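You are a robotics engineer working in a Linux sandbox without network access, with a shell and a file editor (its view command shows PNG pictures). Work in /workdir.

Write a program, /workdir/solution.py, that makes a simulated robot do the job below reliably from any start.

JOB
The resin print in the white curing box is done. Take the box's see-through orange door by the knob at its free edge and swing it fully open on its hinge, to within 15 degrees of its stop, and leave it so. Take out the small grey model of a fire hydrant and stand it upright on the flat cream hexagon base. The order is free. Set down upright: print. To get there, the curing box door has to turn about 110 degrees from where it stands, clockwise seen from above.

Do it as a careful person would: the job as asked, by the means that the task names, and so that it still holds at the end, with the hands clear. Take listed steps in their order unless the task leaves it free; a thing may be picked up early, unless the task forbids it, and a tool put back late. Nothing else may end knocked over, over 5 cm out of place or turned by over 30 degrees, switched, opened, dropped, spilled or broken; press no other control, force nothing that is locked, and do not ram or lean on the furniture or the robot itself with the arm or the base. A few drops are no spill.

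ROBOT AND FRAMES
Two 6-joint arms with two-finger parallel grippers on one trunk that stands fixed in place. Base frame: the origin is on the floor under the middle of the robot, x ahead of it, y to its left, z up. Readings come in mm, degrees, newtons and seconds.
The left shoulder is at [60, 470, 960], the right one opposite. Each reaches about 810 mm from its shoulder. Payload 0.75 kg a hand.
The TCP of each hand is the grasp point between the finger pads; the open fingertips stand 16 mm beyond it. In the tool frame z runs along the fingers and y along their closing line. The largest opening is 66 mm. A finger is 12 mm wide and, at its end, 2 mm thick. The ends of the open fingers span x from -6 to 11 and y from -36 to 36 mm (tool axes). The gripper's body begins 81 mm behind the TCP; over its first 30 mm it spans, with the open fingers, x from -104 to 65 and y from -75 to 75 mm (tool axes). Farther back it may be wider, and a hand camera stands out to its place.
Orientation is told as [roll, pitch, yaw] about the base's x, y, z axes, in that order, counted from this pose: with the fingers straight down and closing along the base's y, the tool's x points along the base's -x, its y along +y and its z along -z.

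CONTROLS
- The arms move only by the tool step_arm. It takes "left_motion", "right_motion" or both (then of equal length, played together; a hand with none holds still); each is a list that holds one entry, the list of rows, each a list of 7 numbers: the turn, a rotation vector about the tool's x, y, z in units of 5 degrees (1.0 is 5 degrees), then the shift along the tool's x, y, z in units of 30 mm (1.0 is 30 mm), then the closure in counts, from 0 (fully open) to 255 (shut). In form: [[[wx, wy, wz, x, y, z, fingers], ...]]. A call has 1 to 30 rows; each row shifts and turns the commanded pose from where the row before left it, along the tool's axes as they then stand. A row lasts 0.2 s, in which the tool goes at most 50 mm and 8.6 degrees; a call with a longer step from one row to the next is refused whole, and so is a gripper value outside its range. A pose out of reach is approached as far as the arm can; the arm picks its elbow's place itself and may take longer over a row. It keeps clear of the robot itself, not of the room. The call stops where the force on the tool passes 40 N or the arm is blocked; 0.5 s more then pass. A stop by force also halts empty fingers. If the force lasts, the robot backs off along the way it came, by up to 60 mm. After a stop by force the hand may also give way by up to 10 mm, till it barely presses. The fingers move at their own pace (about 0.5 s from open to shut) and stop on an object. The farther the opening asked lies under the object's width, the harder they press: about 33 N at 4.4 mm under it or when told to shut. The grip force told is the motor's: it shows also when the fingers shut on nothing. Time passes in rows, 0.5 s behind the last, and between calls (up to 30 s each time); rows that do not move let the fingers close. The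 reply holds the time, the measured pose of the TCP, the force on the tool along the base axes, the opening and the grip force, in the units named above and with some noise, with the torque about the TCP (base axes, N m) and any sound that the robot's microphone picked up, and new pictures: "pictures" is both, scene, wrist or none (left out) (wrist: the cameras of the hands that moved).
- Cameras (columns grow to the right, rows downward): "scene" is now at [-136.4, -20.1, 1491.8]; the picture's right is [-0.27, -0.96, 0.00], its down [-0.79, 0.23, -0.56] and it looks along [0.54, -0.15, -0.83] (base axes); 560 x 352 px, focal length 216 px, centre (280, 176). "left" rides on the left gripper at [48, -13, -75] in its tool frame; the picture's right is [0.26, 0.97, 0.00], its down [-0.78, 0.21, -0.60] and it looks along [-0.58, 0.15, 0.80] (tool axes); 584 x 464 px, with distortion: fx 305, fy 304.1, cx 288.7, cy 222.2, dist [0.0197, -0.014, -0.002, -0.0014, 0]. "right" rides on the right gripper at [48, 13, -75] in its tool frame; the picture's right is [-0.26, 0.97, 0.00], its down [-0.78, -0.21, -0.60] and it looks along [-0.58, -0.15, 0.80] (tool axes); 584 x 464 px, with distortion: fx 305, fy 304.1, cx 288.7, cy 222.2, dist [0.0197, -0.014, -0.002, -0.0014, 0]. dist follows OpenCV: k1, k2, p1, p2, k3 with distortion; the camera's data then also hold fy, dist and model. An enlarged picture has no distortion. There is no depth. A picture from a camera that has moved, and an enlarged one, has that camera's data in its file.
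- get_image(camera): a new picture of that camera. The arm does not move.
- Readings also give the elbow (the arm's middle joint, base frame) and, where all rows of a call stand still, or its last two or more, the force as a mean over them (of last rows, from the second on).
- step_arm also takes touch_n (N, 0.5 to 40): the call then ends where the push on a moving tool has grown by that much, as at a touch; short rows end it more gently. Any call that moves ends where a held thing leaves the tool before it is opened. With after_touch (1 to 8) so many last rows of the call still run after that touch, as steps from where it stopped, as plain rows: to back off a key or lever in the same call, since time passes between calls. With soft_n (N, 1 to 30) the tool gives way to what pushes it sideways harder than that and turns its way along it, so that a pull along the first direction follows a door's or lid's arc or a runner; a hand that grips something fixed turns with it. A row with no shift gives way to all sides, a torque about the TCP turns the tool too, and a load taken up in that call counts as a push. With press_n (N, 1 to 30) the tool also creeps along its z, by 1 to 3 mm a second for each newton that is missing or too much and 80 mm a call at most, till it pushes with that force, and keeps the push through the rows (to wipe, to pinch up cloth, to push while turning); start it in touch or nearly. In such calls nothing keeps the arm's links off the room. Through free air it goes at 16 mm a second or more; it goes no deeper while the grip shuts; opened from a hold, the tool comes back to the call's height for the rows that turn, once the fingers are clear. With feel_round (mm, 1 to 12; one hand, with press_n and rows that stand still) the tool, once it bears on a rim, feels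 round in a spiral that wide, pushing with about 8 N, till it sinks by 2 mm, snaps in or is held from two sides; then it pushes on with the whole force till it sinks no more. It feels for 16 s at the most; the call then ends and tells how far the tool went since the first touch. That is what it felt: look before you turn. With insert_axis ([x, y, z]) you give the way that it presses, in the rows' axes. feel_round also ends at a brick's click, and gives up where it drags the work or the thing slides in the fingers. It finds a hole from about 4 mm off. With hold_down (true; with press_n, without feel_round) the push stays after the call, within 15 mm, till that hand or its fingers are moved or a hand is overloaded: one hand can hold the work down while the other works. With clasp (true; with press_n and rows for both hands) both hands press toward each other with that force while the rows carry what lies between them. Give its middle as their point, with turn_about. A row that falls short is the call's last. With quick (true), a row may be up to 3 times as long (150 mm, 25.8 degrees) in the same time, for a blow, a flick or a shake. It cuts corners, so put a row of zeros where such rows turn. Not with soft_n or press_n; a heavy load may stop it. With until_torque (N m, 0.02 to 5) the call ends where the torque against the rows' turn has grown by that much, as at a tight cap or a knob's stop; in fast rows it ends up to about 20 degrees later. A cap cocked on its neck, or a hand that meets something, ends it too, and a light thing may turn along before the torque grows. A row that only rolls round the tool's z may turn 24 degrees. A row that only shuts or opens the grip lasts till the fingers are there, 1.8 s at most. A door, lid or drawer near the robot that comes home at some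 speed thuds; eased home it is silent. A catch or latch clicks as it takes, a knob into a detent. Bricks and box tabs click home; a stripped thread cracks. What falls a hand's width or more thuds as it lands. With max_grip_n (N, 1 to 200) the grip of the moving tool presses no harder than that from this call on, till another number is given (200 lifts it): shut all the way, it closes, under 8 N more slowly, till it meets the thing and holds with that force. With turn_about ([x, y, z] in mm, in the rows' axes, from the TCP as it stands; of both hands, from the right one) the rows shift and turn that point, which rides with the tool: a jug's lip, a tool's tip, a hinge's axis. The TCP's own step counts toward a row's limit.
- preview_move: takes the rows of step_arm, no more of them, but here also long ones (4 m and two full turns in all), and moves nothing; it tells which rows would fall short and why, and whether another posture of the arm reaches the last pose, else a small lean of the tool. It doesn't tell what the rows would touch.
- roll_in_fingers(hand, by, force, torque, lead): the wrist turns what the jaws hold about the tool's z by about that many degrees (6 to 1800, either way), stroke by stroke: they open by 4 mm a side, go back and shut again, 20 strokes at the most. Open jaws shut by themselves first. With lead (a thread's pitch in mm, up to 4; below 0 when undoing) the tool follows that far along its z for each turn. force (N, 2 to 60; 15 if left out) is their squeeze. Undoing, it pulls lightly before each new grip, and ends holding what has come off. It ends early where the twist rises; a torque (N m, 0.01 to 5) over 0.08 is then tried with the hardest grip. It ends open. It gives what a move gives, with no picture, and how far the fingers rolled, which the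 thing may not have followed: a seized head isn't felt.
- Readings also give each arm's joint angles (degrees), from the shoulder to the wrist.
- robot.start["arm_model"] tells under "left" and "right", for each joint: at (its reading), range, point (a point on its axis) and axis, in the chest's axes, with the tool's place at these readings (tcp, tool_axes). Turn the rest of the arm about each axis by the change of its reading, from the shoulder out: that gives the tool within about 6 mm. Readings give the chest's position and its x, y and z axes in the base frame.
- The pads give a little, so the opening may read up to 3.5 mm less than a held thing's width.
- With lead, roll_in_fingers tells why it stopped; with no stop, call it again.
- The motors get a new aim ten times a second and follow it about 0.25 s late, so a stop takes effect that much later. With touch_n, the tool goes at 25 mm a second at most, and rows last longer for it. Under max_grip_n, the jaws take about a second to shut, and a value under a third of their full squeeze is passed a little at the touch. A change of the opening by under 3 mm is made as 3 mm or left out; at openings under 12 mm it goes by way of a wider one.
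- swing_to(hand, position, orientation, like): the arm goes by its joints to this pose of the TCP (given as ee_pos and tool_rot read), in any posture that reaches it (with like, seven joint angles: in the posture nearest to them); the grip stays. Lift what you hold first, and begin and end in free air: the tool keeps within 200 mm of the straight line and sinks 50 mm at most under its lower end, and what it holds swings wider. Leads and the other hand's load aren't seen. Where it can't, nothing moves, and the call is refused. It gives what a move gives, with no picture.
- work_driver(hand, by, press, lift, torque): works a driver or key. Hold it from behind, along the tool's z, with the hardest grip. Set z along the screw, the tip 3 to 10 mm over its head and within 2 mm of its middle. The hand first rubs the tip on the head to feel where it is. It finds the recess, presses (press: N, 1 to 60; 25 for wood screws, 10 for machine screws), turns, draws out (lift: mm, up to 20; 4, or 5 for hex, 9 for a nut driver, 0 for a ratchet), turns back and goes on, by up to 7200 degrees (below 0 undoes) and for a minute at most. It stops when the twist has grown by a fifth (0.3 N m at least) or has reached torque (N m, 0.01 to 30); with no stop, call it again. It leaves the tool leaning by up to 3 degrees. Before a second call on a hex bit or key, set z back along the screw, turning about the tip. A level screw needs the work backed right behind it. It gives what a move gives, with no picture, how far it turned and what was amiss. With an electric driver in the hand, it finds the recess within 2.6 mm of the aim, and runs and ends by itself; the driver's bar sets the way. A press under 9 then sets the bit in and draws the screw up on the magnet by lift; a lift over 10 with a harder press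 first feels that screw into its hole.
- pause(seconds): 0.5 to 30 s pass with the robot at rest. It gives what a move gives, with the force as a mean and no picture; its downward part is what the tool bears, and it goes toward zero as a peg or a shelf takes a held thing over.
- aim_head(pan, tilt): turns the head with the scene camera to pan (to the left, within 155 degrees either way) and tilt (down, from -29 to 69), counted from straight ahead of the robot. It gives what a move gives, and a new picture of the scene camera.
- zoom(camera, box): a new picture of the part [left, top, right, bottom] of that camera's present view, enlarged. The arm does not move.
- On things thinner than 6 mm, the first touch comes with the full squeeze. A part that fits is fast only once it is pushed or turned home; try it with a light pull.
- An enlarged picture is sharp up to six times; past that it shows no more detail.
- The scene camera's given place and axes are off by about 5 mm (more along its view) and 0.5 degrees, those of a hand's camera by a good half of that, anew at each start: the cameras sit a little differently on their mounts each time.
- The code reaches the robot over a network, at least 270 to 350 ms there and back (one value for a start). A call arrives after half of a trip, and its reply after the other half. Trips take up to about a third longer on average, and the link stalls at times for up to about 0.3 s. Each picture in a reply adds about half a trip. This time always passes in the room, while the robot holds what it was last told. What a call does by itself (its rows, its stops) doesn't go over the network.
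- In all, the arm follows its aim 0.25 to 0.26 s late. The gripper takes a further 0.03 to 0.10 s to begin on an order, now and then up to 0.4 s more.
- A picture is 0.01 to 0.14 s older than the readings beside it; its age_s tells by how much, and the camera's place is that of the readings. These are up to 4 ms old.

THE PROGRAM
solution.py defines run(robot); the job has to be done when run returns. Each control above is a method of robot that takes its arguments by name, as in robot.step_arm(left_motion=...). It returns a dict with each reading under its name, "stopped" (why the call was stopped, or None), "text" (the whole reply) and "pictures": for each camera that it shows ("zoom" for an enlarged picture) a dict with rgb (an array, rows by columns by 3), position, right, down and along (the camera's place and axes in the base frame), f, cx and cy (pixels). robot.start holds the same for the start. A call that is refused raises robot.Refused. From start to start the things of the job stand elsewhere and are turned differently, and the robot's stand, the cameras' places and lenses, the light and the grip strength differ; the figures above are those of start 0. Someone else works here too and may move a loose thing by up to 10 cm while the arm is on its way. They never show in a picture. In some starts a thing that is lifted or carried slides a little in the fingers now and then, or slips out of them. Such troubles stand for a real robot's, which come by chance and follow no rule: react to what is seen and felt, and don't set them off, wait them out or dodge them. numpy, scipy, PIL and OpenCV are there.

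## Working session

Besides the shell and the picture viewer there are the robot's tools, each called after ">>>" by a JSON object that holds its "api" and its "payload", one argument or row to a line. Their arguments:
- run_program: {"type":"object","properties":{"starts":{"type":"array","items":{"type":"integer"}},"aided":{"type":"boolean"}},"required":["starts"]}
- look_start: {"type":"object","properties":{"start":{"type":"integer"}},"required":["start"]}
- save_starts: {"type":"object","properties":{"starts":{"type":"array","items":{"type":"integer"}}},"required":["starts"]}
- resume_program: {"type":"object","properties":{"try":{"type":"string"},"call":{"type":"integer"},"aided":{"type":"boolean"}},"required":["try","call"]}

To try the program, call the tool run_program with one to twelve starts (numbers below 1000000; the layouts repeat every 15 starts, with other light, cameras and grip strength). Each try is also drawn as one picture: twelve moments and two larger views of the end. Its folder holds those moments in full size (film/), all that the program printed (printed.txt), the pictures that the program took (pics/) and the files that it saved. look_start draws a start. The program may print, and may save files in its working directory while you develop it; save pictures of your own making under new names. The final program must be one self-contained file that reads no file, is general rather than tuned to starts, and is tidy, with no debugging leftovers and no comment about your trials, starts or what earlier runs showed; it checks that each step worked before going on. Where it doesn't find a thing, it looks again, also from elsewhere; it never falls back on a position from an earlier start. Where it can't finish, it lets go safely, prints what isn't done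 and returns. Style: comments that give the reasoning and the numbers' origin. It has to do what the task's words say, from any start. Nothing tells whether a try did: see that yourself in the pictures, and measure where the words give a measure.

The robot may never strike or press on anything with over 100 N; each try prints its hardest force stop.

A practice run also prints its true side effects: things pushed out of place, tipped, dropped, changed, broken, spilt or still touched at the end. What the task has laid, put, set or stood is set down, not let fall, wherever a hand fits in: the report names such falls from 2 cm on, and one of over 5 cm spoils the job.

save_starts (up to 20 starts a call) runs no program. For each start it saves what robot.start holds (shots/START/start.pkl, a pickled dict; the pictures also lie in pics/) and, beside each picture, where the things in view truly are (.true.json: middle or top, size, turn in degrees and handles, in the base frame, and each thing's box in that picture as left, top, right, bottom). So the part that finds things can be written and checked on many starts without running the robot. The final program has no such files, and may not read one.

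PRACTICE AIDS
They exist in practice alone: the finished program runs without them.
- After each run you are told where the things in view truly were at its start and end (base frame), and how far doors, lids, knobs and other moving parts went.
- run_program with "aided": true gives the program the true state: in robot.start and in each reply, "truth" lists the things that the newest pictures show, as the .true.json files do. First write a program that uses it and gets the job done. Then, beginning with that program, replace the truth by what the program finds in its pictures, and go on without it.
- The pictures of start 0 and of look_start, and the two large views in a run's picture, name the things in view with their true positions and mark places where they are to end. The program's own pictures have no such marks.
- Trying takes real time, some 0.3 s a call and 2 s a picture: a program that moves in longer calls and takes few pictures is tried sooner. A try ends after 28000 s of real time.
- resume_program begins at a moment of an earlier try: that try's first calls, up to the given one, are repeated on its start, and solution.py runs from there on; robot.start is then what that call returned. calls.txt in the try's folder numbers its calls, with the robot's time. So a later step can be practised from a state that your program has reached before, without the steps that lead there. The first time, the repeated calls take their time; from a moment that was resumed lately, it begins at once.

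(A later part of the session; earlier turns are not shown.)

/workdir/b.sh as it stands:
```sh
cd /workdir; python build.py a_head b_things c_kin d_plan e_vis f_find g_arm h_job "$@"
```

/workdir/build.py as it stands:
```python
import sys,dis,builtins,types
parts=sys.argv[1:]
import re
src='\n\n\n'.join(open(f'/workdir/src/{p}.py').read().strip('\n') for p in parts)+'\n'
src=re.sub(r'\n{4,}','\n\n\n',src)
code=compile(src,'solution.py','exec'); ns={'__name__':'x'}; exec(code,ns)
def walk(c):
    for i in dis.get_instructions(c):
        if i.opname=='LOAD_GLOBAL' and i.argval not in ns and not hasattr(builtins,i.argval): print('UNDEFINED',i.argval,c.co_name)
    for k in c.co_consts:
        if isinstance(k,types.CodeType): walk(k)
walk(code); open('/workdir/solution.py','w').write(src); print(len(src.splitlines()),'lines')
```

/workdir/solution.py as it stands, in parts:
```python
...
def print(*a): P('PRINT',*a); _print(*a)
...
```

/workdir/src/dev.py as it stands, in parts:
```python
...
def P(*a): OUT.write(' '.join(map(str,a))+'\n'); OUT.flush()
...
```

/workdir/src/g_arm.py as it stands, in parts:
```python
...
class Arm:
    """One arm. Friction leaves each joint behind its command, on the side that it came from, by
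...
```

```bash
cd /workdir && cat src/d_plan.py
```

```text
# ---------------------------------------------------------------------------------------------
# Planning the door's swing.
# ---------------------------------------------------------------------------------------------
KNOB_STANDOFF = 70.0  # the open fingers come down this far from the knob, and leave so too
Swing = namedtuple("Swing", "side tilt twist goal joints")


def knob_grip(box, angle, tilt, twist):
    """The tool on the knob's head. Its fingers lean by tilt from the knob's axis, and twist turns
    that lean round the axis, so the pads always lie flat on the head's rim."""
    return door_pose(box, angle).times(Pose(KNOB, turn(X, twist) @ hand_axes(0, tilt)))


def door_room(box):
    """The angle up to which the door's lower corner keeps clear of the robot's trunk."""
    corner = [0, DOOR_BLOCKS[0, 2], FLOOR]
    return next((angle for angle in np.arange(DOOR_STOP) if not distance(
        [door_pose(box, angle).to_world(corner)], [(ORIGIN, TRUNK)])), DOOR_STOP)


def plan_swing(box, start, goal):
    """The hand and grip with the most room to take the door from start to goal, or None."""
    angles = np.linspace(start, goal, int(abs(goal - start) / 6) + 2)
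    options = []
    for side, tilt, twist in itertools.product(SHOULDER, (30, 40, 50), range(-90, 91, 15)):
        arc = [knob_grip(box, angle, tilt, twist) for angle in angles]
        way = [arc[0].backed(KNOB_STANDOFF)] + arc + [arc[-1].backed(KNOB_STANDOFF)]
        for q in postures(side, way[0]):
            path = joint_path(side, way, q)
            options.append((joint_room(path), Swing(side, tilt, twist, goal, q), path))
    best, best_room = None, 0.0
    for room, swing, path in sorted(options, key=lambda option: -option[0]):
        if room <= best_room:
            break
        # Holding the knob, the hand keeps its distance from the door; elsewhere it needs room
        # for the 2 cm that it may be off.
        held = min(clearance(swing.side, [q], obstacles(box, angle)[:3], False)
                   for q, angle in zip(path[1:], angles))
        free = min(clearance(swing.side, [q] + way_up(swing.side, q), obstacles(box, angle))
                   for q, angle in ((path[0], start), (path[-1], goal)))
        room = min(room, held - 12, free - 25)
        if room > best_room:
            best, best_room = swing, room
    return best



# ---------------------------------------------------------------------------------------------
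# Planning the print's way. The hand goes in with its camera on top: the other way up it is too
# tall for the chamber. Headings count from the box's x. Plans are scored in room: a millimetre
# of clearance counts as a degree of joint range, and what else matters is weighed against that.
# ---------------------------------------------------------------------------------------------
LIFT = 9.0  # the print's foot goes out this high over the turntable
CARRY = 24.0  # and travels this high over the base's top
SETTING_TILT = 41.0  # at this tilt the mount under the hand stays 2 cm over the table
OUTSIDE = -150.0  # with the TCP at this x of the box, fingers and print are clear of its front
STRIP = -170.0  # the door sweeps the table up to this x free of things; its edge is 5 cm farther
# Where room is scarce, the TCP may stay short of the print's axis, keep towards the middle of the
# box, and rise from the nozzles to the flange: (short, aside, rise).
CONCESSIONS = ((0, 0, 0), (5, 0, 0), (9, 0, 0), (5, 6, 0), (9, 6, 0), (12, 0, 0), (12, 6, 0),
               (9, 0, 12), (12, 6, 12))


def way_out(box, grip):
    """Stations from the grip to outside: a little up, as the roof may be near; back till the
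    fingers would be clear of the standing print; then out, with the hand's wide rail midway
    between the left wall and the catch."""
    inward, left, up = box.axes.T
    near = grip.shifted(LIFT * up - 30 * np.cross(up, grip.axes[:, 1]))
    middle = near.shifted(-25 * inward + (4 - box.to_local(near.backed(84).at)[1]) * left)
    outside = middle.shifted(min(OUTSIDE - box.to_local(middle.at)[0], -10) * inward)
    return [grip, grip.shifted(4 * up), near, middle, outside]


def through(stations, step):
    """Poses on straight lines through the stations, with the first."""
    return stations[:1] + [pose for leg in zip(stations, stations[1:]) for pose in line(*leg, step)]


def roomiest(side, options, things):
    """Of options (merit, joints along a path, result), the result that is best by its merit and
    its room; None if none gets through."""
    ranked = [(merit + min(joint_room(path), 8), path, result)
              for merit, path, result in options if joint_room(path) > PINCH]
    best, best_score = None, -np.inf
    for score, path, result in sorted(ranked, key=lambda option: -option[0]):
        if score + 12 <= best_score:
            break
        room = min(clearance(side, path, things), 12)
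        if room > 0 and score + room > best_score:
            best, best_score = result, score + room
    return best


def plan_view(side, poses, things):
    """Joints for the one of these poses that has most room, 25 mm being the least."""
    return max((q for pose in poses for q in postures(side, pose)), key=lambda q: min(
        joint_room([q]), clearance(side, [q] + way_up(side, q), things) - 25, 15))


def peek_poses(box, left):
    """For a look at the whole turntable from under the roof's edge, 10 cm outside."""
    return [box.times(Pose(np.array([-205.0, left, 225]), hand_axes(heading - left / 4, 28, 180)))
            for heading in (-2, 6, -10, 14, -18)]


def overlook_poses(side, spot):
    """For a look down on a spot of the table, which then lies just beyond the fingertips."""
    headings = bearing(spot - SHOULDER[side]) + np.arange(-30, 31, 15)
    return [Pose(spot + turn(Z, heading) @ [-90, 0, 170], hand_axes(heading, 45, 180))
            for heading in headings]


def plan_reach(side, box, angle, foot):
    """(the tool's pose in the print's frame, the joints outside) for the grip with the most room on
    the way to it; None if all are too tight."""
    def worth(room):  # the first 5 mm are about the hand's error; beyond 12 there is no gain
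        return min(room, 12) + min(room, 5)

    things = obstacles(box, angle)
    to_middle = -np.sign(box.to_local(foot.at)[1]) * Y
    options = []
    for heading, tilt, (short, aside, rise) in itertools.product(
            range(-39, 40, 3), range(21, 46, 3), CONCESSIONS):
        # Best is a full, square grip at a tilt at which the print can be set down level.
        place = GRIP.at + aside * to_middle + rise * Z
        grip = Pose(place, hand_axes(heading, tilt, 180)).backed(short)
        merit = -(abs(heading) / 20 + max(SETTING_TILT - tilt, 0) / 4
                  + short ** 2 / 25 + aside / 2 + rise)
        room = distance(foot.times(grip).to_world(HAND_POINTS), things)
        if room > 0:
            options.append((worth(room) + merit, merit, grip))
    best, best_score = None, -np.inf
    for bound, merit, grip in sorted(options, key=lambda option: -option[0]):
        if bound <= best_score:
            break
        poses = through(way_out(box, foot.times(grip)), 15)[::-1]
        path = max((joint_path(side, poses, q) for q in postures(side, poses[0])), key=joint_room)
        cramp = max(5 - joint_room(path), 0)
        if joint_room(path) > PINCH and bound - cramp > best_score:
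            room = clearance(side, path, things)
            if room > 0 and worth(room) + merit - cramp > best_score:
                best, best_score = (grip, path[0]), worth(room) + merit - cramp
    return best


def choose_taker(box, angle):
    """The door swings to the left, so the right hand has the freer way in. The left one serves
    where that does not get to the front of the turntable."""
    front = box.times(Pose(np.array([-PLATE_RADIUS / 2, 0, PLATE]), np.eye(3)))
    return "right" if plan_reach("right", box, angle, front) else "left"


def within_reach(side, pose):
    """The pose, drawn level towards the shoulder till that joint is a degree inside its range.
    Beyond, the robot would change the command without telling."""
    inward = (SHOULDER[side] - pose.at) * [1, 1, 0]
    for by in range(30):
        nearer = pose.shifted(inward * by / length(inward))
        _, shoulder, elbow = postures(side, nearer)[0][:3]
        if shoulder < 68.5 and elbow > 28:
            break
    return nearer


def hand_tilt(held):
    """How far the fingers point down when the print, with the pose held in them, is upright."""
    return np.degrees(np.arcsin(-held.axes[2, 2]))


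def can_stand(held):
    """With the camera on top, and leaning less than the 35 degrees at which it would tip over."""
    return held.axes[0, 2] > 0 and hand_tilt(held) > SETTING_TILT - 26


def resting_pose(spot, axes, held):
    """The tool, with these axes, when the print just rests on a level surface round a spot."""
    points = held.to_world(PRINT_POINTS) @ axes.T
    middle = axes @ held.to_world(0 * Z if stands(Pose(spot, axes).times(held)) else GRIP.at)
    return Pose(spot - [*middle[:2], points[:, 2].min()], axes)


def setting_pose(ground, held, heading, tilt=SETTING_TILT):
    """The tool, tilted by at least so much, when the print stands at the origin of ground, if need
    be on its foot's rim."""
    lean = max(tilt - hand_tilt(held), 0)
    axes = turn(Z, heading) @ turn(Y, lean) @ turn(Z, -bearing(held.axes[2])) @ held.axes.T
    return ground.times(resting_pose(np.zeros(3), axes, held))


def setting_attitudes(side, box, top, held, things):
    """(heading, tilt, cost) at which the arm has room to set the print down. A steeper hand lifts
    the forearm over the box, but leans the print, by 21 degrees at most. The hand never comes
    from the back of the table, which is crowded."""
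    least = max(SETTING_TILT, hand_tilt(held))
    for tilt, heading in itertools.product(
            [SETTING_TILT, *np.arange(least + 7, hand_tilt(held) + 21.5, 7)],
            bearing(box.axes[:, 0]) + np.arange(-85, 86, 10)):
        if any(joint_room([q]) > PINCH and clearance(side, [q], things) - 12 > PINCH
               for q in postures(side, setting_pose(top, held, heading, tilt))):
            yield heading, tilt, 4 + (tilt - least) / 3 if tilt > least else 0


def plan_carry(side, box, angle, top, held, q):
    """((heading, tilt), joints along the way) from q to 70 mm short of the base's top or beside it,
    where the print does not hide it from the hand's camera; or None. In case it slips, the print
    travels low, and near the box rather than near the table's edge."""
    start = forward(side, q)[0]
    things = obstacles(box, angle)[1:]  # the height over the table is given by the base
    sink = (top.at[2] + CARRY - start.to_world(held.at)[2]) * Z
    cramp = max(-joint_room([q]), 0)  # the first steps need be no roomier than the start
    best, best_score = None, -np.inf
    for (heading, tilt, cost), early, aside, wide in itertools.product(
            setting_attitudes(side, box, top, held, things), (0, 0.5), (0, -30, 30, -60), (0, 25)):
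        end = setting_pose(top, held, heading, tilt)
        hover = end.shifted(CARRY * Z - 70 * turn(Z, heading + aside) @ X)
        away, swing = -wide * box.axes[:, 0], wrap(bearing(start.axes[:, 2]) - heading)
        outermost = box.to_local(hover.shifted(away).to_world(held.at))[0]
        cost += early + wide / 15 + abs(swing) / 50 + abs(aside) / 30
        cost += max(STRIP - outermost, 0) / 4
        if 15 - cost <= best_score:
            continue
        # Early is the share of its turn that the hand makes while it sinks.
        low = Pose(start.at + sink + away, turn(Z, swing * (1 - early)) @ hover.axes)
        way = joint_path(side, through([start, low, hover.shifted(away), hover], 20)[1:], q)
        setting = through([hover, end.shifted(CARRY * Z), end, end.backed(60)], 30)
        rest = joint_path(side, setting, way[-1])
        room = min(joint_room(way[:4]) + cramp, joint_room((way + rest)[4:]), 15)
        if room > PINCH and room - cost > best_score:
            feet = [forward(side, joints)[0].to_world(held.at) for joints in way + rest[:4]]
            room = min(room, clearance(side, way[2::2] + rest, things) - 12,
                       distance(feet, things) - 35)
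            if room > PINCH and room - cost > best_score:
                best, best_score = ((heading, tilt), way), room - cost
    return best


# ---------------------------------------------------------------------------------------------
# Planning for a print that has slipped out onto the table. Lying, it can be stood up only from a
# grip that comes from its head's side; where the arm can't come from there, it is turned first.
# ---------------------------------------------------------------------------------------------
PICK_STANDOFF = 90.0


def plan_pick(side, foot, things):
    """(grip, joints at the standoff), or None. The TCP stays 8 mm short of the print's axis,
    which keeps the fingertips 4 mm over the table."""
    middle = foot.to_world(GRIP.at)
    along = bearing(middle - SHOULDER[side] if stands(foot) else -foot.axes[:, 2])
    options = []
    for skew, tilt, roll in itertools.product(
            range(-180, 180, 5 if stands(foot) else 10), (45, 60, 75, 88), (180, 0)):
        if stands(foot):
            merit = -abs(skew) / 15 - tilt / 8 if roll and tilt <= 60 else None
        elif tilt == 45 and not roll and abs(skew) <= 30:  # fit to stand it up
            merit = 20 - abs(skew) / 3
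        else:  # the steeper the hand, the farther it can turn the print
            merit = tilt / 15 + roll / 90 - min(abs(skew), 180 - abs(skew)) / 6
        if merit is not None:
            grip = Pose(middle, hand_axes(along + skew, tilt, roll)).backed(8)
            poses = through([grip.backed(PICK_STANDOFF), grip], 30)
            options += [(merit, joint_path(side, poses, q), (grip, q))
                        for q in postures(side, poses[0])]
    return roomiest(side, options, things[1:])


def plan_aside(side, box, held, q, things):
    """(resting pose, joints along the way to 35 mm over it) on a free spot in front of the box, or
    None. There the print is upright if the grip allows, else its foot points away from the arm."""
    start = forward(side, q)[0]
    margin = min(33, distance([start.at], things) - 2)  # the print reaches 32 mm from the TCP
    options = []
    for left, heading in itertools.product((-20, -70, -120), range(-180, 180, 15)):
        spot = box.to_world([STRIP + 15, left, 0])
        outward = bearing(spot - SHOULDER[side])
        if distance([spot], things[1:]) <= 45:
            continue
        if can_stand(held):
            end = setting_pose(Pose(spot, np.eye(3)), held, outward + heading)
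            merit = -abs(heading) / 15
        else:
            end = resting_pose(spot, turn(Z, heading) @ start.axes, held)
            merit = -abs(wrap(bearing(-end.times(held).axes[:, 2]) - outward)) / 8
        for goal in postures(side, end.shifted(35 * Z)):
            way = joint_line(q, goal, 4)
            places = np.array([forward(side, joints)[0].at for joints in way])
            if distance(places, things) > margin:
                detour = length(np.diff(places, axis=0)).sum() / 40
                path = way[::2] + joint_path(side, [end], goal)
                options.append((merit - detour, path, (end, way)))
    return roomiest(side, options, things[1:])
```

```bash
cd /workdir && cat > src/x6.py <<'E'
_set_out=Arm.set_out
_sw=Arm.swing
FORCE=[0]
def set_out(self,q,things):
    FORCE[0]=1
    return _set_out(self,q,things)
def sw(self,q):
    if FORCE[0]:
        FORCE[0]=0; P('   PRINT forced refusal'); raise self.robot.Refused('forced')
    return _sw(self,q)
Arm.set_out=set_out; Arm.swing=sw
E
sh b.sh dev x6
```

```text
1668 lines
```

>>> {"api": "run_program", "payload": {
  "starts": [38,43],
  "aided": true
}}

```text
start 38: the program ran to its end; ended at 211 s after 94 calls; force stops 0; side effects: none; picture: runs/032_start38/film.png
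truly, at the start (base frame, mm): curing box door middle [473.0, -27.0, 906.0], turned to 0.0 degrees (shut 0.0, open 110.0); hydrant print middle [508.0, 16.0, 851.0], turned 45.0 degrees; bare hexagon base middle [514.0, -161.0, 767.0], turned 22.0 degrees; curing box middle [544.0, 49.0, 877.0], turned 45.0 degrees
truly, at the end (base frame, mm): curing box door middle [308.0, 1.0, 906.0], turned to 109.2 degrees (shut 0.0, open 110.0); hydrant print middle [610.0, -186.0, 802.0], turned 17.0 degrees; bare hexagon base middle [607.0, -187.0, 767.0], turned 24.0 degrees
truly, parts that move: curing box door turns from 0 (shut) to 110 (open) degrees: 0 at the start, 0 to 109.2 on the way, 109.2 at the end; start key slides from 0 (shut) to 2 (open) mm: -0 at the start, -0 to -0 on the way, -0 at the end; shaker switch turns from -9 (shut) to 9 (open) degrees: -9 at the start, -9 to -9 on the way, -9 at the end; shaker cup slides from 0 (shut) to 4 (open) mm: -0 at the start, -0 to -0 on the way, -0 at the end; turntable switch turns from -9 (shut) to 9 (open) degrees: -9 at the start, -9 to -9 on the way, -9 at the end; curing plate turns from 0 (shut) to 360 (open) degrees: 0.1 at the start, -0 to 0.3 on the way, 0.3 at the end
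The door is open.
The print stands on the base.

start 43: the program ran to its end; ended at 196 s after 98 calls; force stops 0; side effects: none; picture: runs/032_start43/film.png
truly, at the start (base frame, mm): curing box door middle [304.0, 316.0, 906.0], turned to 0.0 degrees (shut 0.0, open 110.0); bare hexagon base middle [628.0, 337.0, 767.0], turned 20.0 degrees; curing box middle [301.0, 420.0, 877.0], turned 89.0 degrees; unpainted plaque middle [570.0, 515.0, 762.0], turned 6.0 degrees
truly, at the end (base frame, mm): curing box door middle [190.0, 194.0, 906.0], turned to 104.9 degrees (shut 0.0, open 110.0); hydrant print middle [627.0, 337.0, 802.0], turned 41.0 degrees; bare hexagon base middle [628.0, 337.0, 767.0], turned 20.0 degrees; curing box middle [293.0, 410.0, 877.0], turned 97.0 degrees; curing plate middle [292.0, 410.0, 821.0], turned to 0.5 degrees (shut 0.0, open 360.0); turntable platter middle [505.0, 780.0, 801.0], turned to -0.0 degrees (shut 0.0, open 360.0); shaker cup middle [685.0, 580.0, 841.0], slid to -0.0 (shut 0.0, open 4.0)
truly, parts that move: curing box door turns from 0 (shut) to 110 (open) degrees: 0 at the start, 0 to 104.9 on the way, 104.9 at the end; start key slides from 0 (shut) to 2 (open) mm: -0 at the start, -0 to -0 on the way, -0 at the end; shaker switch turns from -9 (shut) to 9 (open) degrees: -9 at the start, -9 to -9 on the way, -9 at the end; shaker cup slides from 0 (shut) to 4 (open) mm: -0 at the start, -0 to -0 on the way, -0 at the end; turntable switch turns from -9 (shut) to 9 (open) degrees: -9 at the start, -9 to -9 on the way, -9 at the end; turntable platter turns from 0 (shut) to 360 (open) degrees: -0 at the start, -0 to -0 on the way, -0 at the end; curing plate turns from 0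 (shut) to 360 (open) degrees: -0.2 at the start, -0.2 to 0.5 on the way, 0.5 at the end
The door is open.
The print stands on the base.
```

```bash
cd /workdir && grep -hE "swing|PRINT|REFUSED|STOPPED" runs/032_start38/dev.txt runs/032_start43/dev.txt | cut -c1-200
```

```text
plan_swing Swing(side='right', tilt=30, twist=30, goal=52, joints= 0.9
   PRINT forced refusal
  swing right [ -0. -26. 114.   1.  85.  41.] [ -0. -26. 114.   1.   6.  41.] [ -1. -26. 114.   4.   7.  38.]
  swing right [ -1. -26. 114.   4.   7.  38.] [  0. -26. 114. -70.  -6.  82.] [  0. -26. 114. -65.  -6.  78.]
  swing right [  0. -26. 114. -65.  -6.  78.] [  0. -26. 114. -70. -34.  82.] [  0. -26. 114. -70. -33.  82.]
plan_swing Swing(side='left', tilt=30, twist=-15, goal=106.0, joints= 1.1
   PRINT forced refusal
  swing left [  1. -26. 113.  -1.  90. -52.] [  1. -26. 113.  -1.   6. -52.] [  1. -26. 114.  -1.   7. -51.]
  swing left [  1. -26. 114.  -1.   7. -51.] [   0.  -26.  114. -112.   -6.   65.] [  3. -26. 115. -37.  -0. -11.]
  swing left [  3. -26. 115. -37.  -0. -11.] [   0.  -26.  114. -112.  -60.   65.] [  -0.  -26.  114. -112.  -60.   65.]
   PRINT forced refusal
  swing right [  0. -26. 114.  97. -60. -15.] [  0. -26. 114.  97.  -6. -15.] [  0. -26. 114. 100.  -7. -18.]
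  swing right [  0. -26. 114. 100.  -7. -18.] [  0. -26. 114. 106.   6.  62.] [  0. -26. 114. 106.   6.  62.]
  swing right [  0. -26. 114. 106.   6.  62.] [  0. -26. 114. 106.  21.  62.] [ -0. -26. 114. 106.  21.  61.]
PRINT The door is open.
PRINT The print stands on the base.
plan_swing Swing(side='left', tilt=50, twist=0, goal=52, joints= 0.5
   PRINT forced refusal
  swing left [  0. -26. 113.  -0.  96.  -8.] [  0. -26. 113.  -0.   6.  -8.] [  0. -26. 114.  -0.   6.  -8.]
  swing left [  0. -26. 114.  -0.   6.  -8.] [   0.  -26.  114.   26.    6. -139.] [   0.  -26.  114.   24.    6. -137.]
  swing left [   0.  -26.  114.   24.    6. -137.] [   0.  -26.  114.   26.  103. -139.] [  -0.  -26.  114.   26.  102. -139.]
plan_swing Swing(side='left', tilt=50, twist=0, goal=np.float64(105.0), joints= 0.3
   PRINT forced refusal
  swing left [  -0.  -26.  114.   35.   89. -122.] [  -0.  -26.  114.   35.    6. -122.] [  -0.  -26.  114.   36.    6. -124.]
  swing left [  -0.  -26.  114.   36.    6. -124.] [   0.  -26.  114.   35.    6. -122.] [  -0.  -26.  114.   36.    6. -124.]
  swing left [  -0.  -26.  114.   36.    6. -124.] [   0.  -26.  114.   35.   90. -122.] [   0.  -26.  114.   35.   90. -123.]
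   PRINT forced refusal
  swing left [  -0.  -26.  114.   42.   72. -116.] [  -0.  -26.  114.   42.    6. -116.] [  -0.  -26.  114.   40.    7. -114.]
  swing left [  -0.  -26.  114.   40.    7. -114.] [  0. -26. 114.  39.   6.  42.] [ -0. -26. 114.  38.   6.  43.]
  swing left [ -0. -26. 114.  38.   6.  43.] [  0. -26. 114.  39. 120.  42.] [  0. -26. 114.  38. 120.  42.]
PRINT The door is open.
PRINT The print stands on the base.
```

View /workdir/runs/032_start43/film.png

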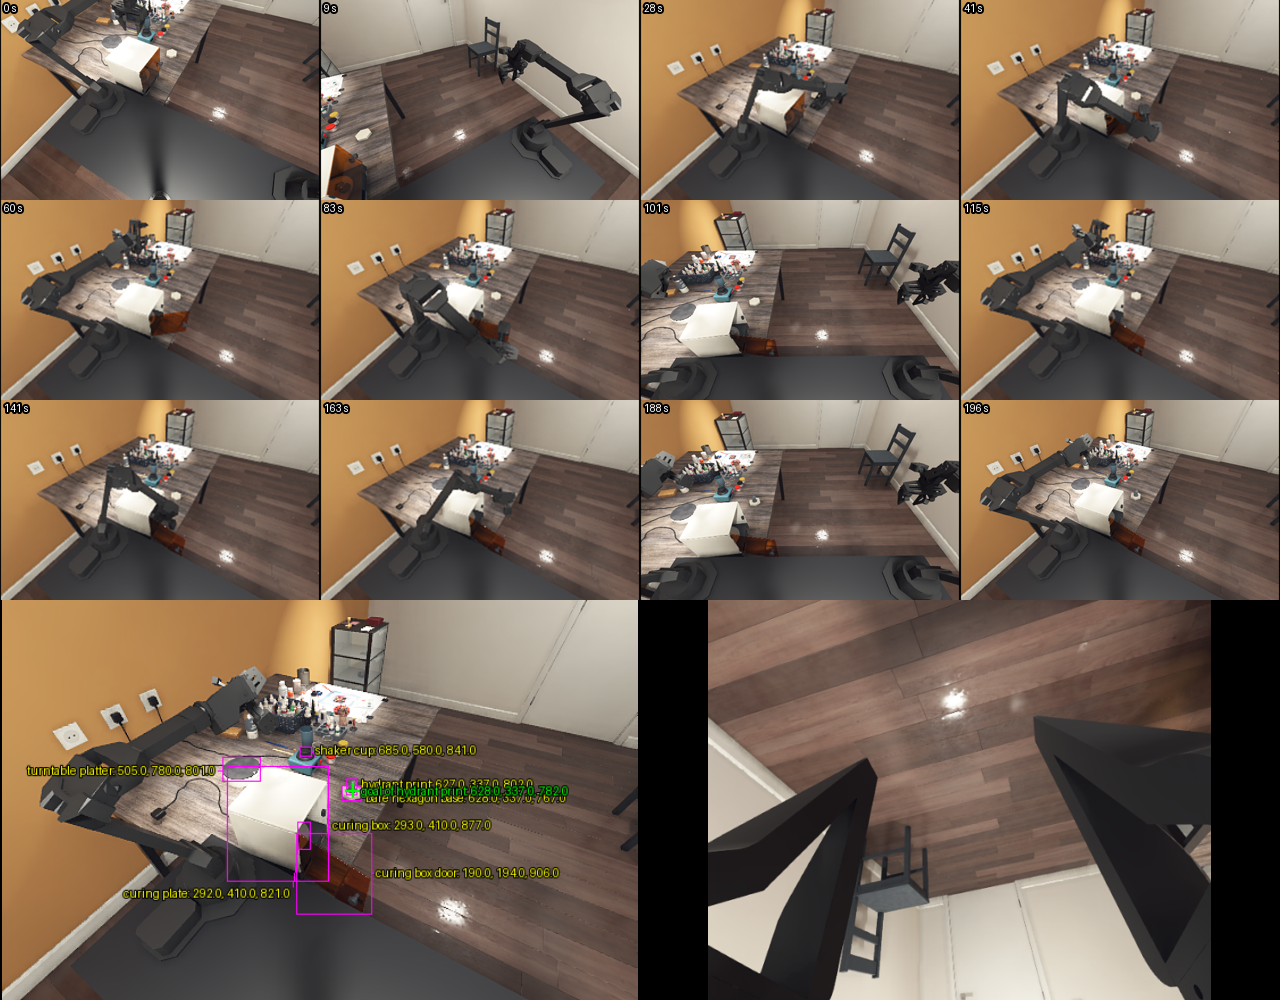

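```bash
cd /workdir && sh b.sh && awk 'length>100' solution.py; python -m pyflakes solution.py 2>&1 | head; python - <<'E'
import ast,re,collections
s=open('/workdir/solution.py').read()
t=ast.parse(s)
names=[]
for n in ast.walk(t):
    if isinstance(n,(ast.FunctionDef,ast.ClassDef)): names.append(n.name)
for n in t.body:
    if isinstance(n,ast.Assign):
        for x in ast.walk(n.targets[0]):
            if isinstance(x,ast.Name): names.append(x.id)
for n in names:
    if len(re.findall(r'\b'+n+r'\b',s))<2: print('once',n)
print(re.findall(r'(?i).*\b(?:start \d|trial|tries|layout|debug|truth|open\(|pickle|run \d).*',s))
E
cp solution.py tmp/final_b.py; rm -rf tmp/src_033; cp -r src tmp/src_033; cat src/e_vis.py src/f_find.py
```

```text
1575 lines
python3.13: No module named pyflakes
once run
[]

# ---------------------------------------------------------------------------------------------
# Seeing. A shape is a list of layers, a layer a list of convex parts, a part an array of points.
# Each layer adds the outline of its parts taken together.
# ---------------------------------------------------------------------------------------------
def lathe(profile, corners=32):
    """A part turned about z from (radius, height) pairs."""
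    a = np.arange(corners) * 2 * np.pi / corners
    return np.concatenate([np.c_[r * np.cos(a), r * np.sin(a), np.full(corners, z)]
                           for r, z in profile])


def cuboid(*block):
    return np.array(list(itertools.product(*np.reshape(block, (3, 2)))), float)


# The box's outline: of its lid, with the walls, and with the foot. Its edges are rounded.
BOX_TOP = cuboid(-99, 99, -99, 99, BOX_HEIGHT - 1, BOX_HEIGHT - 1)
BOX_SHAPE = [[cuboid(-99, 99, -99, 99, low, BOX_HEIGHT - 1)] for low in (CEILING + 1, FLOOR, 6)]
# The knob's frame has the door's axes and stands in the middle of its head.
KNOB_PARTS = [lathe(profile) @ turn(Y, -90).T for profile in (
    [(9.5, -5), (11, -3.5), (11, 3.5), (9.5, 5)], [(5, -18), (5, -3)])]
DOOR_SHAPE = [[cuboid(*DOOR_BLOCKS[0])], [part + KNOB for part in KNOB_PARTS]]
BASE_TOP = lathe([(BASE_RADIUS - 1, BASE_HEIGHT)], 6)
BASE_SIDES = lathe([(BASE_RADIUS, 0), (BASE_RADIUS, BASE_HEIGHT - 1)], 6)
BASE_SHAPE = [[BASE_TOP], [np.r_[BASE_SIDES, BASE_TOP]]]
# The chamber's frame has the box's axes and stands in the middle of the turntable's top.
CHAMBER_SHAPE = [[lathe([(PLATE_RADIUS, 0)], 64)],
                 [cuboid(-98, 92, -92, 92, FLOOR - PLATE, FLOOR - PLATE)]]
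PRINT_PARTS = [lathe(profile) for profile in PRINT_PROFILES]
PRINT_POINTS = np.concatenate(PRINT_PARTS)
PRINT_SHAPE = [PRINT_PARTS, PRINT_PARTS[2:]]
# Between the fingers it is seen nearly from above, where nut and dome tell most of its lean.
# This shape's frame stands where the fingers hold it.
HELD_SHAPE = [[GRIP.to_local(part) for part in layer]
              for layer in PRINT_SHAPE + [PRINT_PARTS[3:], PRINT_PARTS[4:], [lathe([(3, 57)])]]]



def hand_parts(opening, held):
    """The two fingers, and the print if they hold it, in the tool's frame."""
    finger = np.r_[cuboid(-6, 9, 0, 3, 15, 15), cuboid(-20, 20, 3, 22, -45, -45)] + opening / 2 * Y
    return [finger, finger * [1, -1, 1]] + ([held.to_world(PRINT_POINTS)] if held else [])


def peaks(image, count):
    """(value, pixel) of its highest peaks above 0."""
    rows, columns = np.nonzero((image == cv2.dilate(image, np.ones((15, 15)))) & (image > 0))
    values = image[rows, columns]
    return [(values[k], np.array([columns[k], rows[k]])) for k in np.argsort(-values)[:count]]


Fit = namedtuple("Fit", "pose quality")  # quality: the share of the outline that lies on edges


class View:
    """A picture without distortion, with its camera."""

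    def __init__(self, rgb, camera, f, centre, valid=None):
        """Edges count only where the mask valid is 1."""
        self.rgb, self.camera, self.f, self.centre = rgb, camera, f, centre
        self.size = np.array(rgb.shape[1::-1])
        self.valid = np.ones(rgb.shape[:2], np.uint8) if valid is None else valid
        # The root evens out edges in shade and in light; blurring takes out the grain.
        tone = np.sqrt(cv2.GaussianBlur(rgb / np.float32(255), (0, 0), 1.2) + 0.01)
        gx, gy = (cv2.Sobel(tone, cv2.CV_32F, *order) * self.valid[..., None] / 8
                  for order in ((1, 0), (0, 1)))
        self.xx, self.xy, self.yy = (gx * gx).sum(2), (gx * gy).sum(2), (gy * gy).sum(2)

    @classmethod
    def of(cls, picture):
        axes = np.array([picture[k] for k in ("right", "down", "along")], float).T
        return cls(picture["rgb"], Pose(np.array(picture["position"], float), axes),
                   picture["f"], np.array([picture["cx"], picture["cy"]]))

    def project(self, points):
        p = self.camera.to_local(points)
        return self.centre + self.f * p[..., :2] / np.maximum(p[..., 2:], 1.0)

    def shows(self, points):
        pixels = self.project(points)
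        return ((pixels > 0) & (pixels < self.size)).all(-1)

    def pixel_size(self, point):
        """The millimetres that a pixel spans at a point."""
        return self.camera.to_local(point)[2] / self.f

    @staticmethod
    def sample(image, pixels):
        return map_coordinates(image, [pixels[..., 1] - 0.5, pixels[..., 0] - 0.5], order=1)

    def colour(self, points):
        """The median colour at these points."""
        pixels = self.project(points)
        return np.array([np.median(self.sample(self.rgb[..., c].astype(float), pixels))
                         for c in range(3)])

    def plan(self, middle, half_width, pixel):
        """The level plane through middle, as a camera far above would see it."""
        n, far = int(2 * half_width / pixel), 1e6
        row, column = (np.mgrid[:n, :n] + 0.5 - n / 2) * pixel
        source = self.project(middle + column[..., None] * X - row[..., None] * Y) - 0.5
        rgb, valid = (cv2.remap(image, source.astype(np.float32), None, cv2.INTER_LINEAR)
                      for image in (self.rgb, self.valid))
        return View(rgb, Pose(middle + far * Z, turn(X, 180)), far / pixel, np.full(2, n / 2),
                    cv2.erode(valid, np.ones((7, 7))))  # the picture's border is no edge

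    def in_grey(self, levels):
        """The same view of other brightnesses, given from 0 to 1."""
        grey = np.dstack([255 * levels] * 3).astype(np.uint8)
        return View(grey, self.camera, self.f, self.centre, self.valid)

    def without(self, parts):
        """With no edges in and close to these convex parts, which are given in the base frame."""
        valid = self.valid.copy()
        for part in parts:
            cv2.fillConvexPoly(valid, cv2.convexHull(self.project(part).astype(np.int32)), 0)
        return View(self.rgb, self.camera, self.f, self.centre, cv2.erode(valid, np.ones((21, 21))))

    def on_plane(self, point, plane):
        """Where the line of sight through a point meets the xy plane of a frame."""
        eye, seen = plane.to_local([self.camera.at, point])
        return plane.to_world(eye + (seen - eye) * eye[2] / (eye[2] - seen[2]))

    def nearer_and_farther(self, pose, distances):
        """The pose at several places on its line of sight."""
        sight = pose.at - self.camera.at
        return [pose.shifted(sight * by / length(sight)) for by in distances]

    def outline(self, shape, pose, spacing=3.0):
        """Points of the outline in the shape's frame, and their normals in the picture."""
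        points, normals = [], []
        for layer in shape:
            flat = [self.project(pose.to_world(part)).astype(np.float32) for part in layer]
            hulls = [cv2.convexHull(corners, returnPoints=False)[:, 0] for corners in flat]
            for k, (part, hull) in enumerate(zip(layer, hulls)):
                ahead = np.roll(hull, -1)
                sides = (flat[k][ahead] - flat[k][hull]).astype(float)
                ends = np.r_[0, np.cumsum(length(sides))]
                along = np.arange(spacing / 2, ends[-1], spacing)
                i = np.searchsorted(ends, along, "right") - 1
                share = ((along - ends[i]) / length(sides[i]))[:, None]
                spots = part[hull[i]] * (1 - share) + part[ahead[i]] * share
                pixels = self.project(pose.to_world(spots))
                shown = np.ones(len(spots), bool)
                for other in set(range(len(layer))) - {k}:
                    polygon = flat[other][hulls[other]]
                    shown &= np.array([cv2.pointPolygonTest(polygon, tuple(pixel), False) < 0
                                       for pixel in pixels], bool)
                points.append(spots[shown])
                normals.append((sides[i, ::-1] * (1, -1) / length(sides[i])[:, None])[shown])
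        return np.concatenate(points), np.concatenate(normals)

    def search(self, shape, guesses, reach, count, blur=1.5):
        """Slide each guess across the picture by up to reach mm; the poses that match best.
        Only the edges' direction counts, so neither light nor wood grain favours a place."""
        strength = self.xx + self.yy + 0.012 ** 2  # weaker edges than this are mostly grain
        field = cv2.GaussianBlur(np.dstack([self.xx - self.yy, 2 * self.xy]) / strength[..., None],
                                 (0, 0), blur)
        found = []
        for guess in guesses:
            points, normals = self.outline(shape, guess, 4.0)
            scale = self.pixel_size(guess.at)
            r = int(reach / scale) + 1
            padded = np.pad(field, ((2 * r, 2 * r), (2 * r, 2 * r), (0, 0)))
            score = np.zeros((2 * r + 1, 2 * r + 1), np.float32)
            for (u, v), (a, b) in zip(self.project(guess.to_world(points)).astype(int), normals):
                if -r <= u < self.size[0] + r and -r <= v < self.size[1] + r:
                    window = padded[v + r:v + 3 * r + 1, u + r:u + 3 * r + 1]
                    score += window @ np.float32([a * a - b * b, 2 * a * b]) / len(points)
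            for value, pixel in peaks(score, count):
                found.append((value, guess.shifted(self.camera.axes[:, :2] @ (pixel - r) * scale)))
        return [pose for _, pose in sorted(found, key=lambda item: -item[0])[:count]]

    def nearest_edges(self, pixels, normals, reach):
        """Offsets along the normals to the best edges within reach, and where there is one."""
        steps = np.arange(-reach - 0.5, reach + 0.6, 0.5)
        spots = pixels[:, None] + normals[:, None] * steps[:, None]
        xx, xy, yy = (self.sample(image, spots) for image in (self.xx, self.xy, self.yy))
        a, b = normals[:, :1], normals[:, 1:]
        across = xx * a * a + 2 * xy * a * b + yy * b * b
        edge = np.sqrt(np.maximum(4 * across - 3 * (xx + yy), 0))  # 0 when 30 degrees askew
        before, here, after = edge[:, :-2], edge[:, 1:-1], edge[:, 2:]
        worth = np.where((here >= before) & (here > after) & (here > 0.005),
                         np.sqrt(np.minimum(here, 0.05)) * np.exp(-(steps[1:-1] / reach) ** 2), 0)
        best = np.arange(len(pixels)), worth.argmax(1)
        peak = (before - after)[best] / np.minimum((before - 2 * here + after)[best], -1e-9)
        return steps[1:-1][best[1]] + 0.25 * np.clip(peak, -1, 1), worth[best] > 0

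    def fit(self, shape, guess, spread, reaches=(8, 6, 4, 3, 2, 2)):
        """Draw the outline onto the edges. Spread tells how far the guess may be off: along
        the base frame's axes and about them, 0 where it is sure. Edges are sought ever closer
        by, within reaches of pixels."""
        def placed(change):
            shift, spin = np.split(change * spread, 2)
            return Pose(guess.at + shift, turn_by(spin) @ guess.axes)

        change = np.zeros(6)
        for reach in reaches:
            points, normals = self.outline(shape, placed(change))
            pixels = self.project(placed(change).to_world(points))
            offsets, found = self.nearest_edges(pixels, normals, reach)
            slopes = np.stack([((self.project(placed(change + nudge).to_world(points)) - pixels)
                                * normals).sum(1) * 100 for nudge in np.eye(6) / 100], 1)
            step = np.zeros(6)
            for _ in range(5):  # least squares that let go of points on other things' edges
                weighted = slopes.T * found / (1 + ((offsets - slopes @ step) * 4 / reach) ** 2)
                step = np.linalg.solve(weighted @ slopes + np.eye(6), weighted @ offsets - change)
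            change = change + step
        in_view = np.sum(self.shows(placed(change).to_world(points)))
        on_edges = np.sum(found & (np.abs(offsets - slopes @ step) < 1.2))
        return Fit(placed(change), on_edges / max(in_view, len(points) * 0.6))


def best_of(fits, least):
    """The best fit of at least this quality, or None. Each finder asks for a quality between what
    clutter gives and what its thing gives, which is the less the more of its outline is hidden."""
    return max((fit for fit in fits if fit.quality >= least), key=lambda f: f.quality, default=None)



# ---------------------------------------------------------------------------------------------
# Finding the things. Each finder gives None where it is not sure.
# ---------------------------------------------------------------------------------------------
FAR_REACHES = (12, 8, 6, 4, 3, 2, 2)  # for close views, in which a small error is many pixels


def orangeness(rgb):
    """Near 1 where the door has taken the blue out of the light, 0 on grey."""
    rgb = np.asarray(rgb, float)
    return np.clip((rgb[..., 0] - rgb[..., 2]) / (rgb[..., 0] + 12), 0, 1)


def find_box(view, middle, reach):
    """The shut box within reach of a point on the table: a white square lid with the orange door
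    on one of the sides that face the camera."""
    def is_white(fit):  # the lid shows brighter than 220, wood and floor darker than 130
        return view.colour(fit.pose.to_world(block_points((-80, 80, -80, 80, 235, 235))))[1] > 160

    plan = view.plan(middle + BOX_HEIGHT * Z, reach + 150, 3.0)
    guesses = [Pose(middle, turn(Z, yaw)) for yaw in range(0, 90, 5)]
    fits = [view.fit(BOX_SHAPE, guess, np.array([15, 15, 20, 0, 0, 3]))
            for guess in plan.search([[BOX_TOP]], guesses, reach, 4)]
    fit = best_of(filter(is_white, fits), 0.45)
    if fit is None:
        return None
    face = block_points((-104, -104, -80, 80, 80, 210))
    sides = [Pose(fit.pose.at, fit.pose.axes @ turn(Z, yaw)) for yaw in (0, 90, 180, 270)]
    seen = [(view.colour(side.to_world(face)), side) for side in sides
            if side.to_local(view.camera.at)[0] < -BOX_HALF]
    colour, box = min(seen, key=lambda item: item[0][2])  # the door lets the least blue through
    return box if orangeness(colour) > 0.15 else None


def refind_box(view, box, reach):
    """The box within reach and 15 degrees of where it was, whatever its door does."""
    guesses = [Pose(box.at, turn(Z, yaw) @ box.axes) for yaw in range(-12, 13, 4)]
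    fit = best_of([view.fit(BOX_SHAPE, Pose(view.on_plane(guess.at, box), guess.axes),
                            np.array([10, 10, 10, 0, 0, 3]))
                   for guess in view.search(BOX_SHAPE, guesses, reach, 4)], 0.45)
    return fit and fit.pose


def find_door(view, box):
    """The door's angle, from the edges of what is orange; others are the box's own."""
    view = view.in_grey(orangeness(view.rgb) ** 3)
    doors = [door_pose(box, angle) for angle in np.arange(-2, DOOR_STOP + 4)]
    fit = best_of([view.fit(DOOR_SHAPE[:1], door, np.array([1, 1, 1, 0, 0, 2]), (4, 3, 2))
                   for door in view.search(DOOR_SHAPE[:1], doors, 2, 3)], 0.35)
    return fit and -bearing(box.axes.T @ fit.pose.axes[:, 0])


def find_knob(view, knob, reach):
    """The knob within reach of where the hand expects it; its size tells its distance."""
    guesses = view.nearer_and_farther(knob, range(-30, 31, 10))
    fit = best_of([view.fit([KNOB_PARTS], guess, np.array([15, 15, 15, 3, 3, 3]))
                   for guess in view.search([KNOB_PARTS], guesses, reach, 6, 2)], 0.68)
    return fit and Pose(fit.pose.at, knob.axes)


def find_base(view, middle, reach, doubt, lean):
    """The hexagon within reach of a point on the table. The camera's height over the table is
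    known to doubt mm, and its tilt to lean degrees."""
    fits = []
    # One height serves where the doubt changes the hexagon's size by under a twentieth.
    heights = 5 if doubt > 0.05 * length(middle - view.camera.at) else 1
    for rise in np.linspace(-doubt, doubt, heights):
        spot = middle + rise * Z
        plan = view.plan(spot + BASE_HEIGHT * Z, reach + BASE_RADIUS, 1.5)
        guesses = [Pose(spot, turn(Z, yaw)) for yaw in range(0, 60, 6)]
        fits += [view.fit(BASE_SHAPE, guess, np.array([8, 8, doubt, lean, lean, 5]), FAR_REACHES)
                 for guess in plan.search([[BASE_TOP]], guesses, reach, 3)]

    def is_cream(fit):
        red, green, blue = view.colour(fit.pose.to_world(lathe([(30, BASE_HEIGHT)])))
        return green > 90 and 0.6 * red < blue < 1.1 * red

    fit = best_of(filter(is_cream, fits), 0.4)
    return fit and fit.pose


def find_chamber(view, box, doubt, lean):
    """The box as a hand camera sees it, from its turntable and the edges of its floor."""
    chamber = Pose(box.to_world(PLATE * Z), box.axes)
    guesses = view.nearer_and_farther(chamber, np.linspace(-doubt, doubt, 5))
    spread = np.array([doubt, doubt, doubt, lean, lean, lean]) / 2
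    fit = best_of([view.fit(CHAMBER_SHAPE, guess, spread, (20, 16, *FAR_REACHES))
                   for guess in view.search(CHAMBER_SHAPE[:1], guesses, 2 * doubt, 3, 3)], 0.25)
    return fit and Pose(fit.pose.to_world(-PLATE * Z), fit.pose.axes)


def find_print(view, ground, reach):
    """The print standing on the xy plane of ground, within reach of its origin."""
    steps = np.arange(-(reach // 20), reach // 20 + 1) * 20.0
    guesses = [Pose(ground.to_world([x, y, 0]), ground.axes)
               for x in steps for y in steps if np.hypot(x, y) <= reach + 10]
    fit = best_of([view.fit(PRINT_SHAPE, Pose(view.on_plane(guess.at, ground), ground.axes),
                            np.array([4, 4, 1, 0.5, 0.5, 0]))
                   for guess in view.search(PRINT_SHAPE, guesses, 16, 4)], 0.48)
    return fit and fit.pose


def find_held(view, foot, tool):
    """The print between the fingers, where it may have slid, swung about their closing line or
    been pushed askew. A fit away from the guess has to be clearly better than one at it."""
    def fit(pose):
        return view.fit(HELD_SHAPE, pose, np.full(6, 2.0), FAR_REACHES)

    guess, closing, others = foot.times(GRIP), tool.axes[:, 1], []
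    turns = ([angle * closing for angle in range(-32, 33, 8)]
             + [angle * np.cross(closing, foot.axes[:, 2]) for angle in (-20, -10, 10, 20)])
    same = fit(guess)
    for vector in turns if same.quality < 0.62 else ():
        poses = [Pose(guess.at, turn_by(vector) @ guess.axes)]
        for reach, distances in ((16, (-4, 0, 4, 8, 12)), (3, (-2, 0, 2))):  # anew, for parallax
            poses = poses and view.search(
                HELD_SHAPE, view.nearer_and_farther(poses[0], distances), reach, 1, 2.5)
        others += map(fit, poses)
    best = best_of(others, max(same.quality + 0.08, 0.5)) or best_of([same], 0.35)
    return best and best.pose.times(GRIP.inverse())


def blueness(view):
    """A grey view that is the brighter the bluer a spot is than most. The print stands out in it
    by about 0.12, under warm and cold light alike, and the wood's grain vanishes."""
    red, _, blue = cv2.split(cv2.GaussianBlur(view.rgb.astype(np.float32), (0, 0), 1.5))
    share = (blue - red) / (blue + red + 20)
    return view.in_grey(np.clip(0.3 + 3.5 * (share - np.median(share[view.valid > 0])), 0.2, 1))


def fit_loose(view, middles, doubt, reach):
    """Fits of the print's middle near these poses, of which the distance is known to doubt mm."""
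    guesses = [guess for middle in middles
               for guess in view.nearer_and_farther(middle, np.linspace(-doubt, doubt, 7))]
    return [view.fit(HELD_SHAPE, guess, np.array([6, 6, 6, 3, 3, 5]), FAR_REACHES)
            for guess in blueness(view).search(HELD_SHAPE[:1], guesses, reach, 8, 2.5)]


def find_loose(view, ground):
    """The print, standing or lying, on the xy plane of ground: every attitude is tried at the
    three bluest blobs of its size."""
    blue = np.maximum(blueness(view).rgb[..., 0] / 255 - 0.3, 0) * view.valid
    inner, outer = (cv2.GaussianBlur(blue, (0, 0), size / view.pixel_size(ground.at))
                    for size in (10, 25))
    lying = [Pose(np.zeros(3), turn(Z, yaw)).times(LYING) for yaw in range(0, 360, 15)]
    fits = []
    for _, pixel in peaks(inner - outer - 0.04, 3):
        ray = view.camera.to_world([*(pixel - view.centre), view.f])
        place = view.on_plane(ray, ground.times(GRIP))
        middles = [Pose(place, ground.axes @ foot.axes) for foot in [ORIGIN] + lying]
        fits += fit_loose(view, middles, 24, 20)
    fit = best_of(fits, 0.45)
    return fit and fit.pose.times(GRIP.inverse())


def refind_loose(view, foot, reach):
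    """The same print from close by, where its size tells its distance."""
    fit = best_of(fit_loose(view, [foot.times(GRIP)], reach, reach), 0.48)
    return fit and fit.pose.times(GRIP.inverse())


def find_base_under(view, base):
    """The hexagon under the held print, which with the fingers hides three quarters of its rim."""
    fit = best_of([view.fit([[BASE_TOP]], guess, np.array([4, 4, 3, 1, 1, 1.5]))
                   for guess in view.search([[BASE_TOP]], [base], 25, 4, 2.5)], 0.16)
    return fit and fit.pose
```

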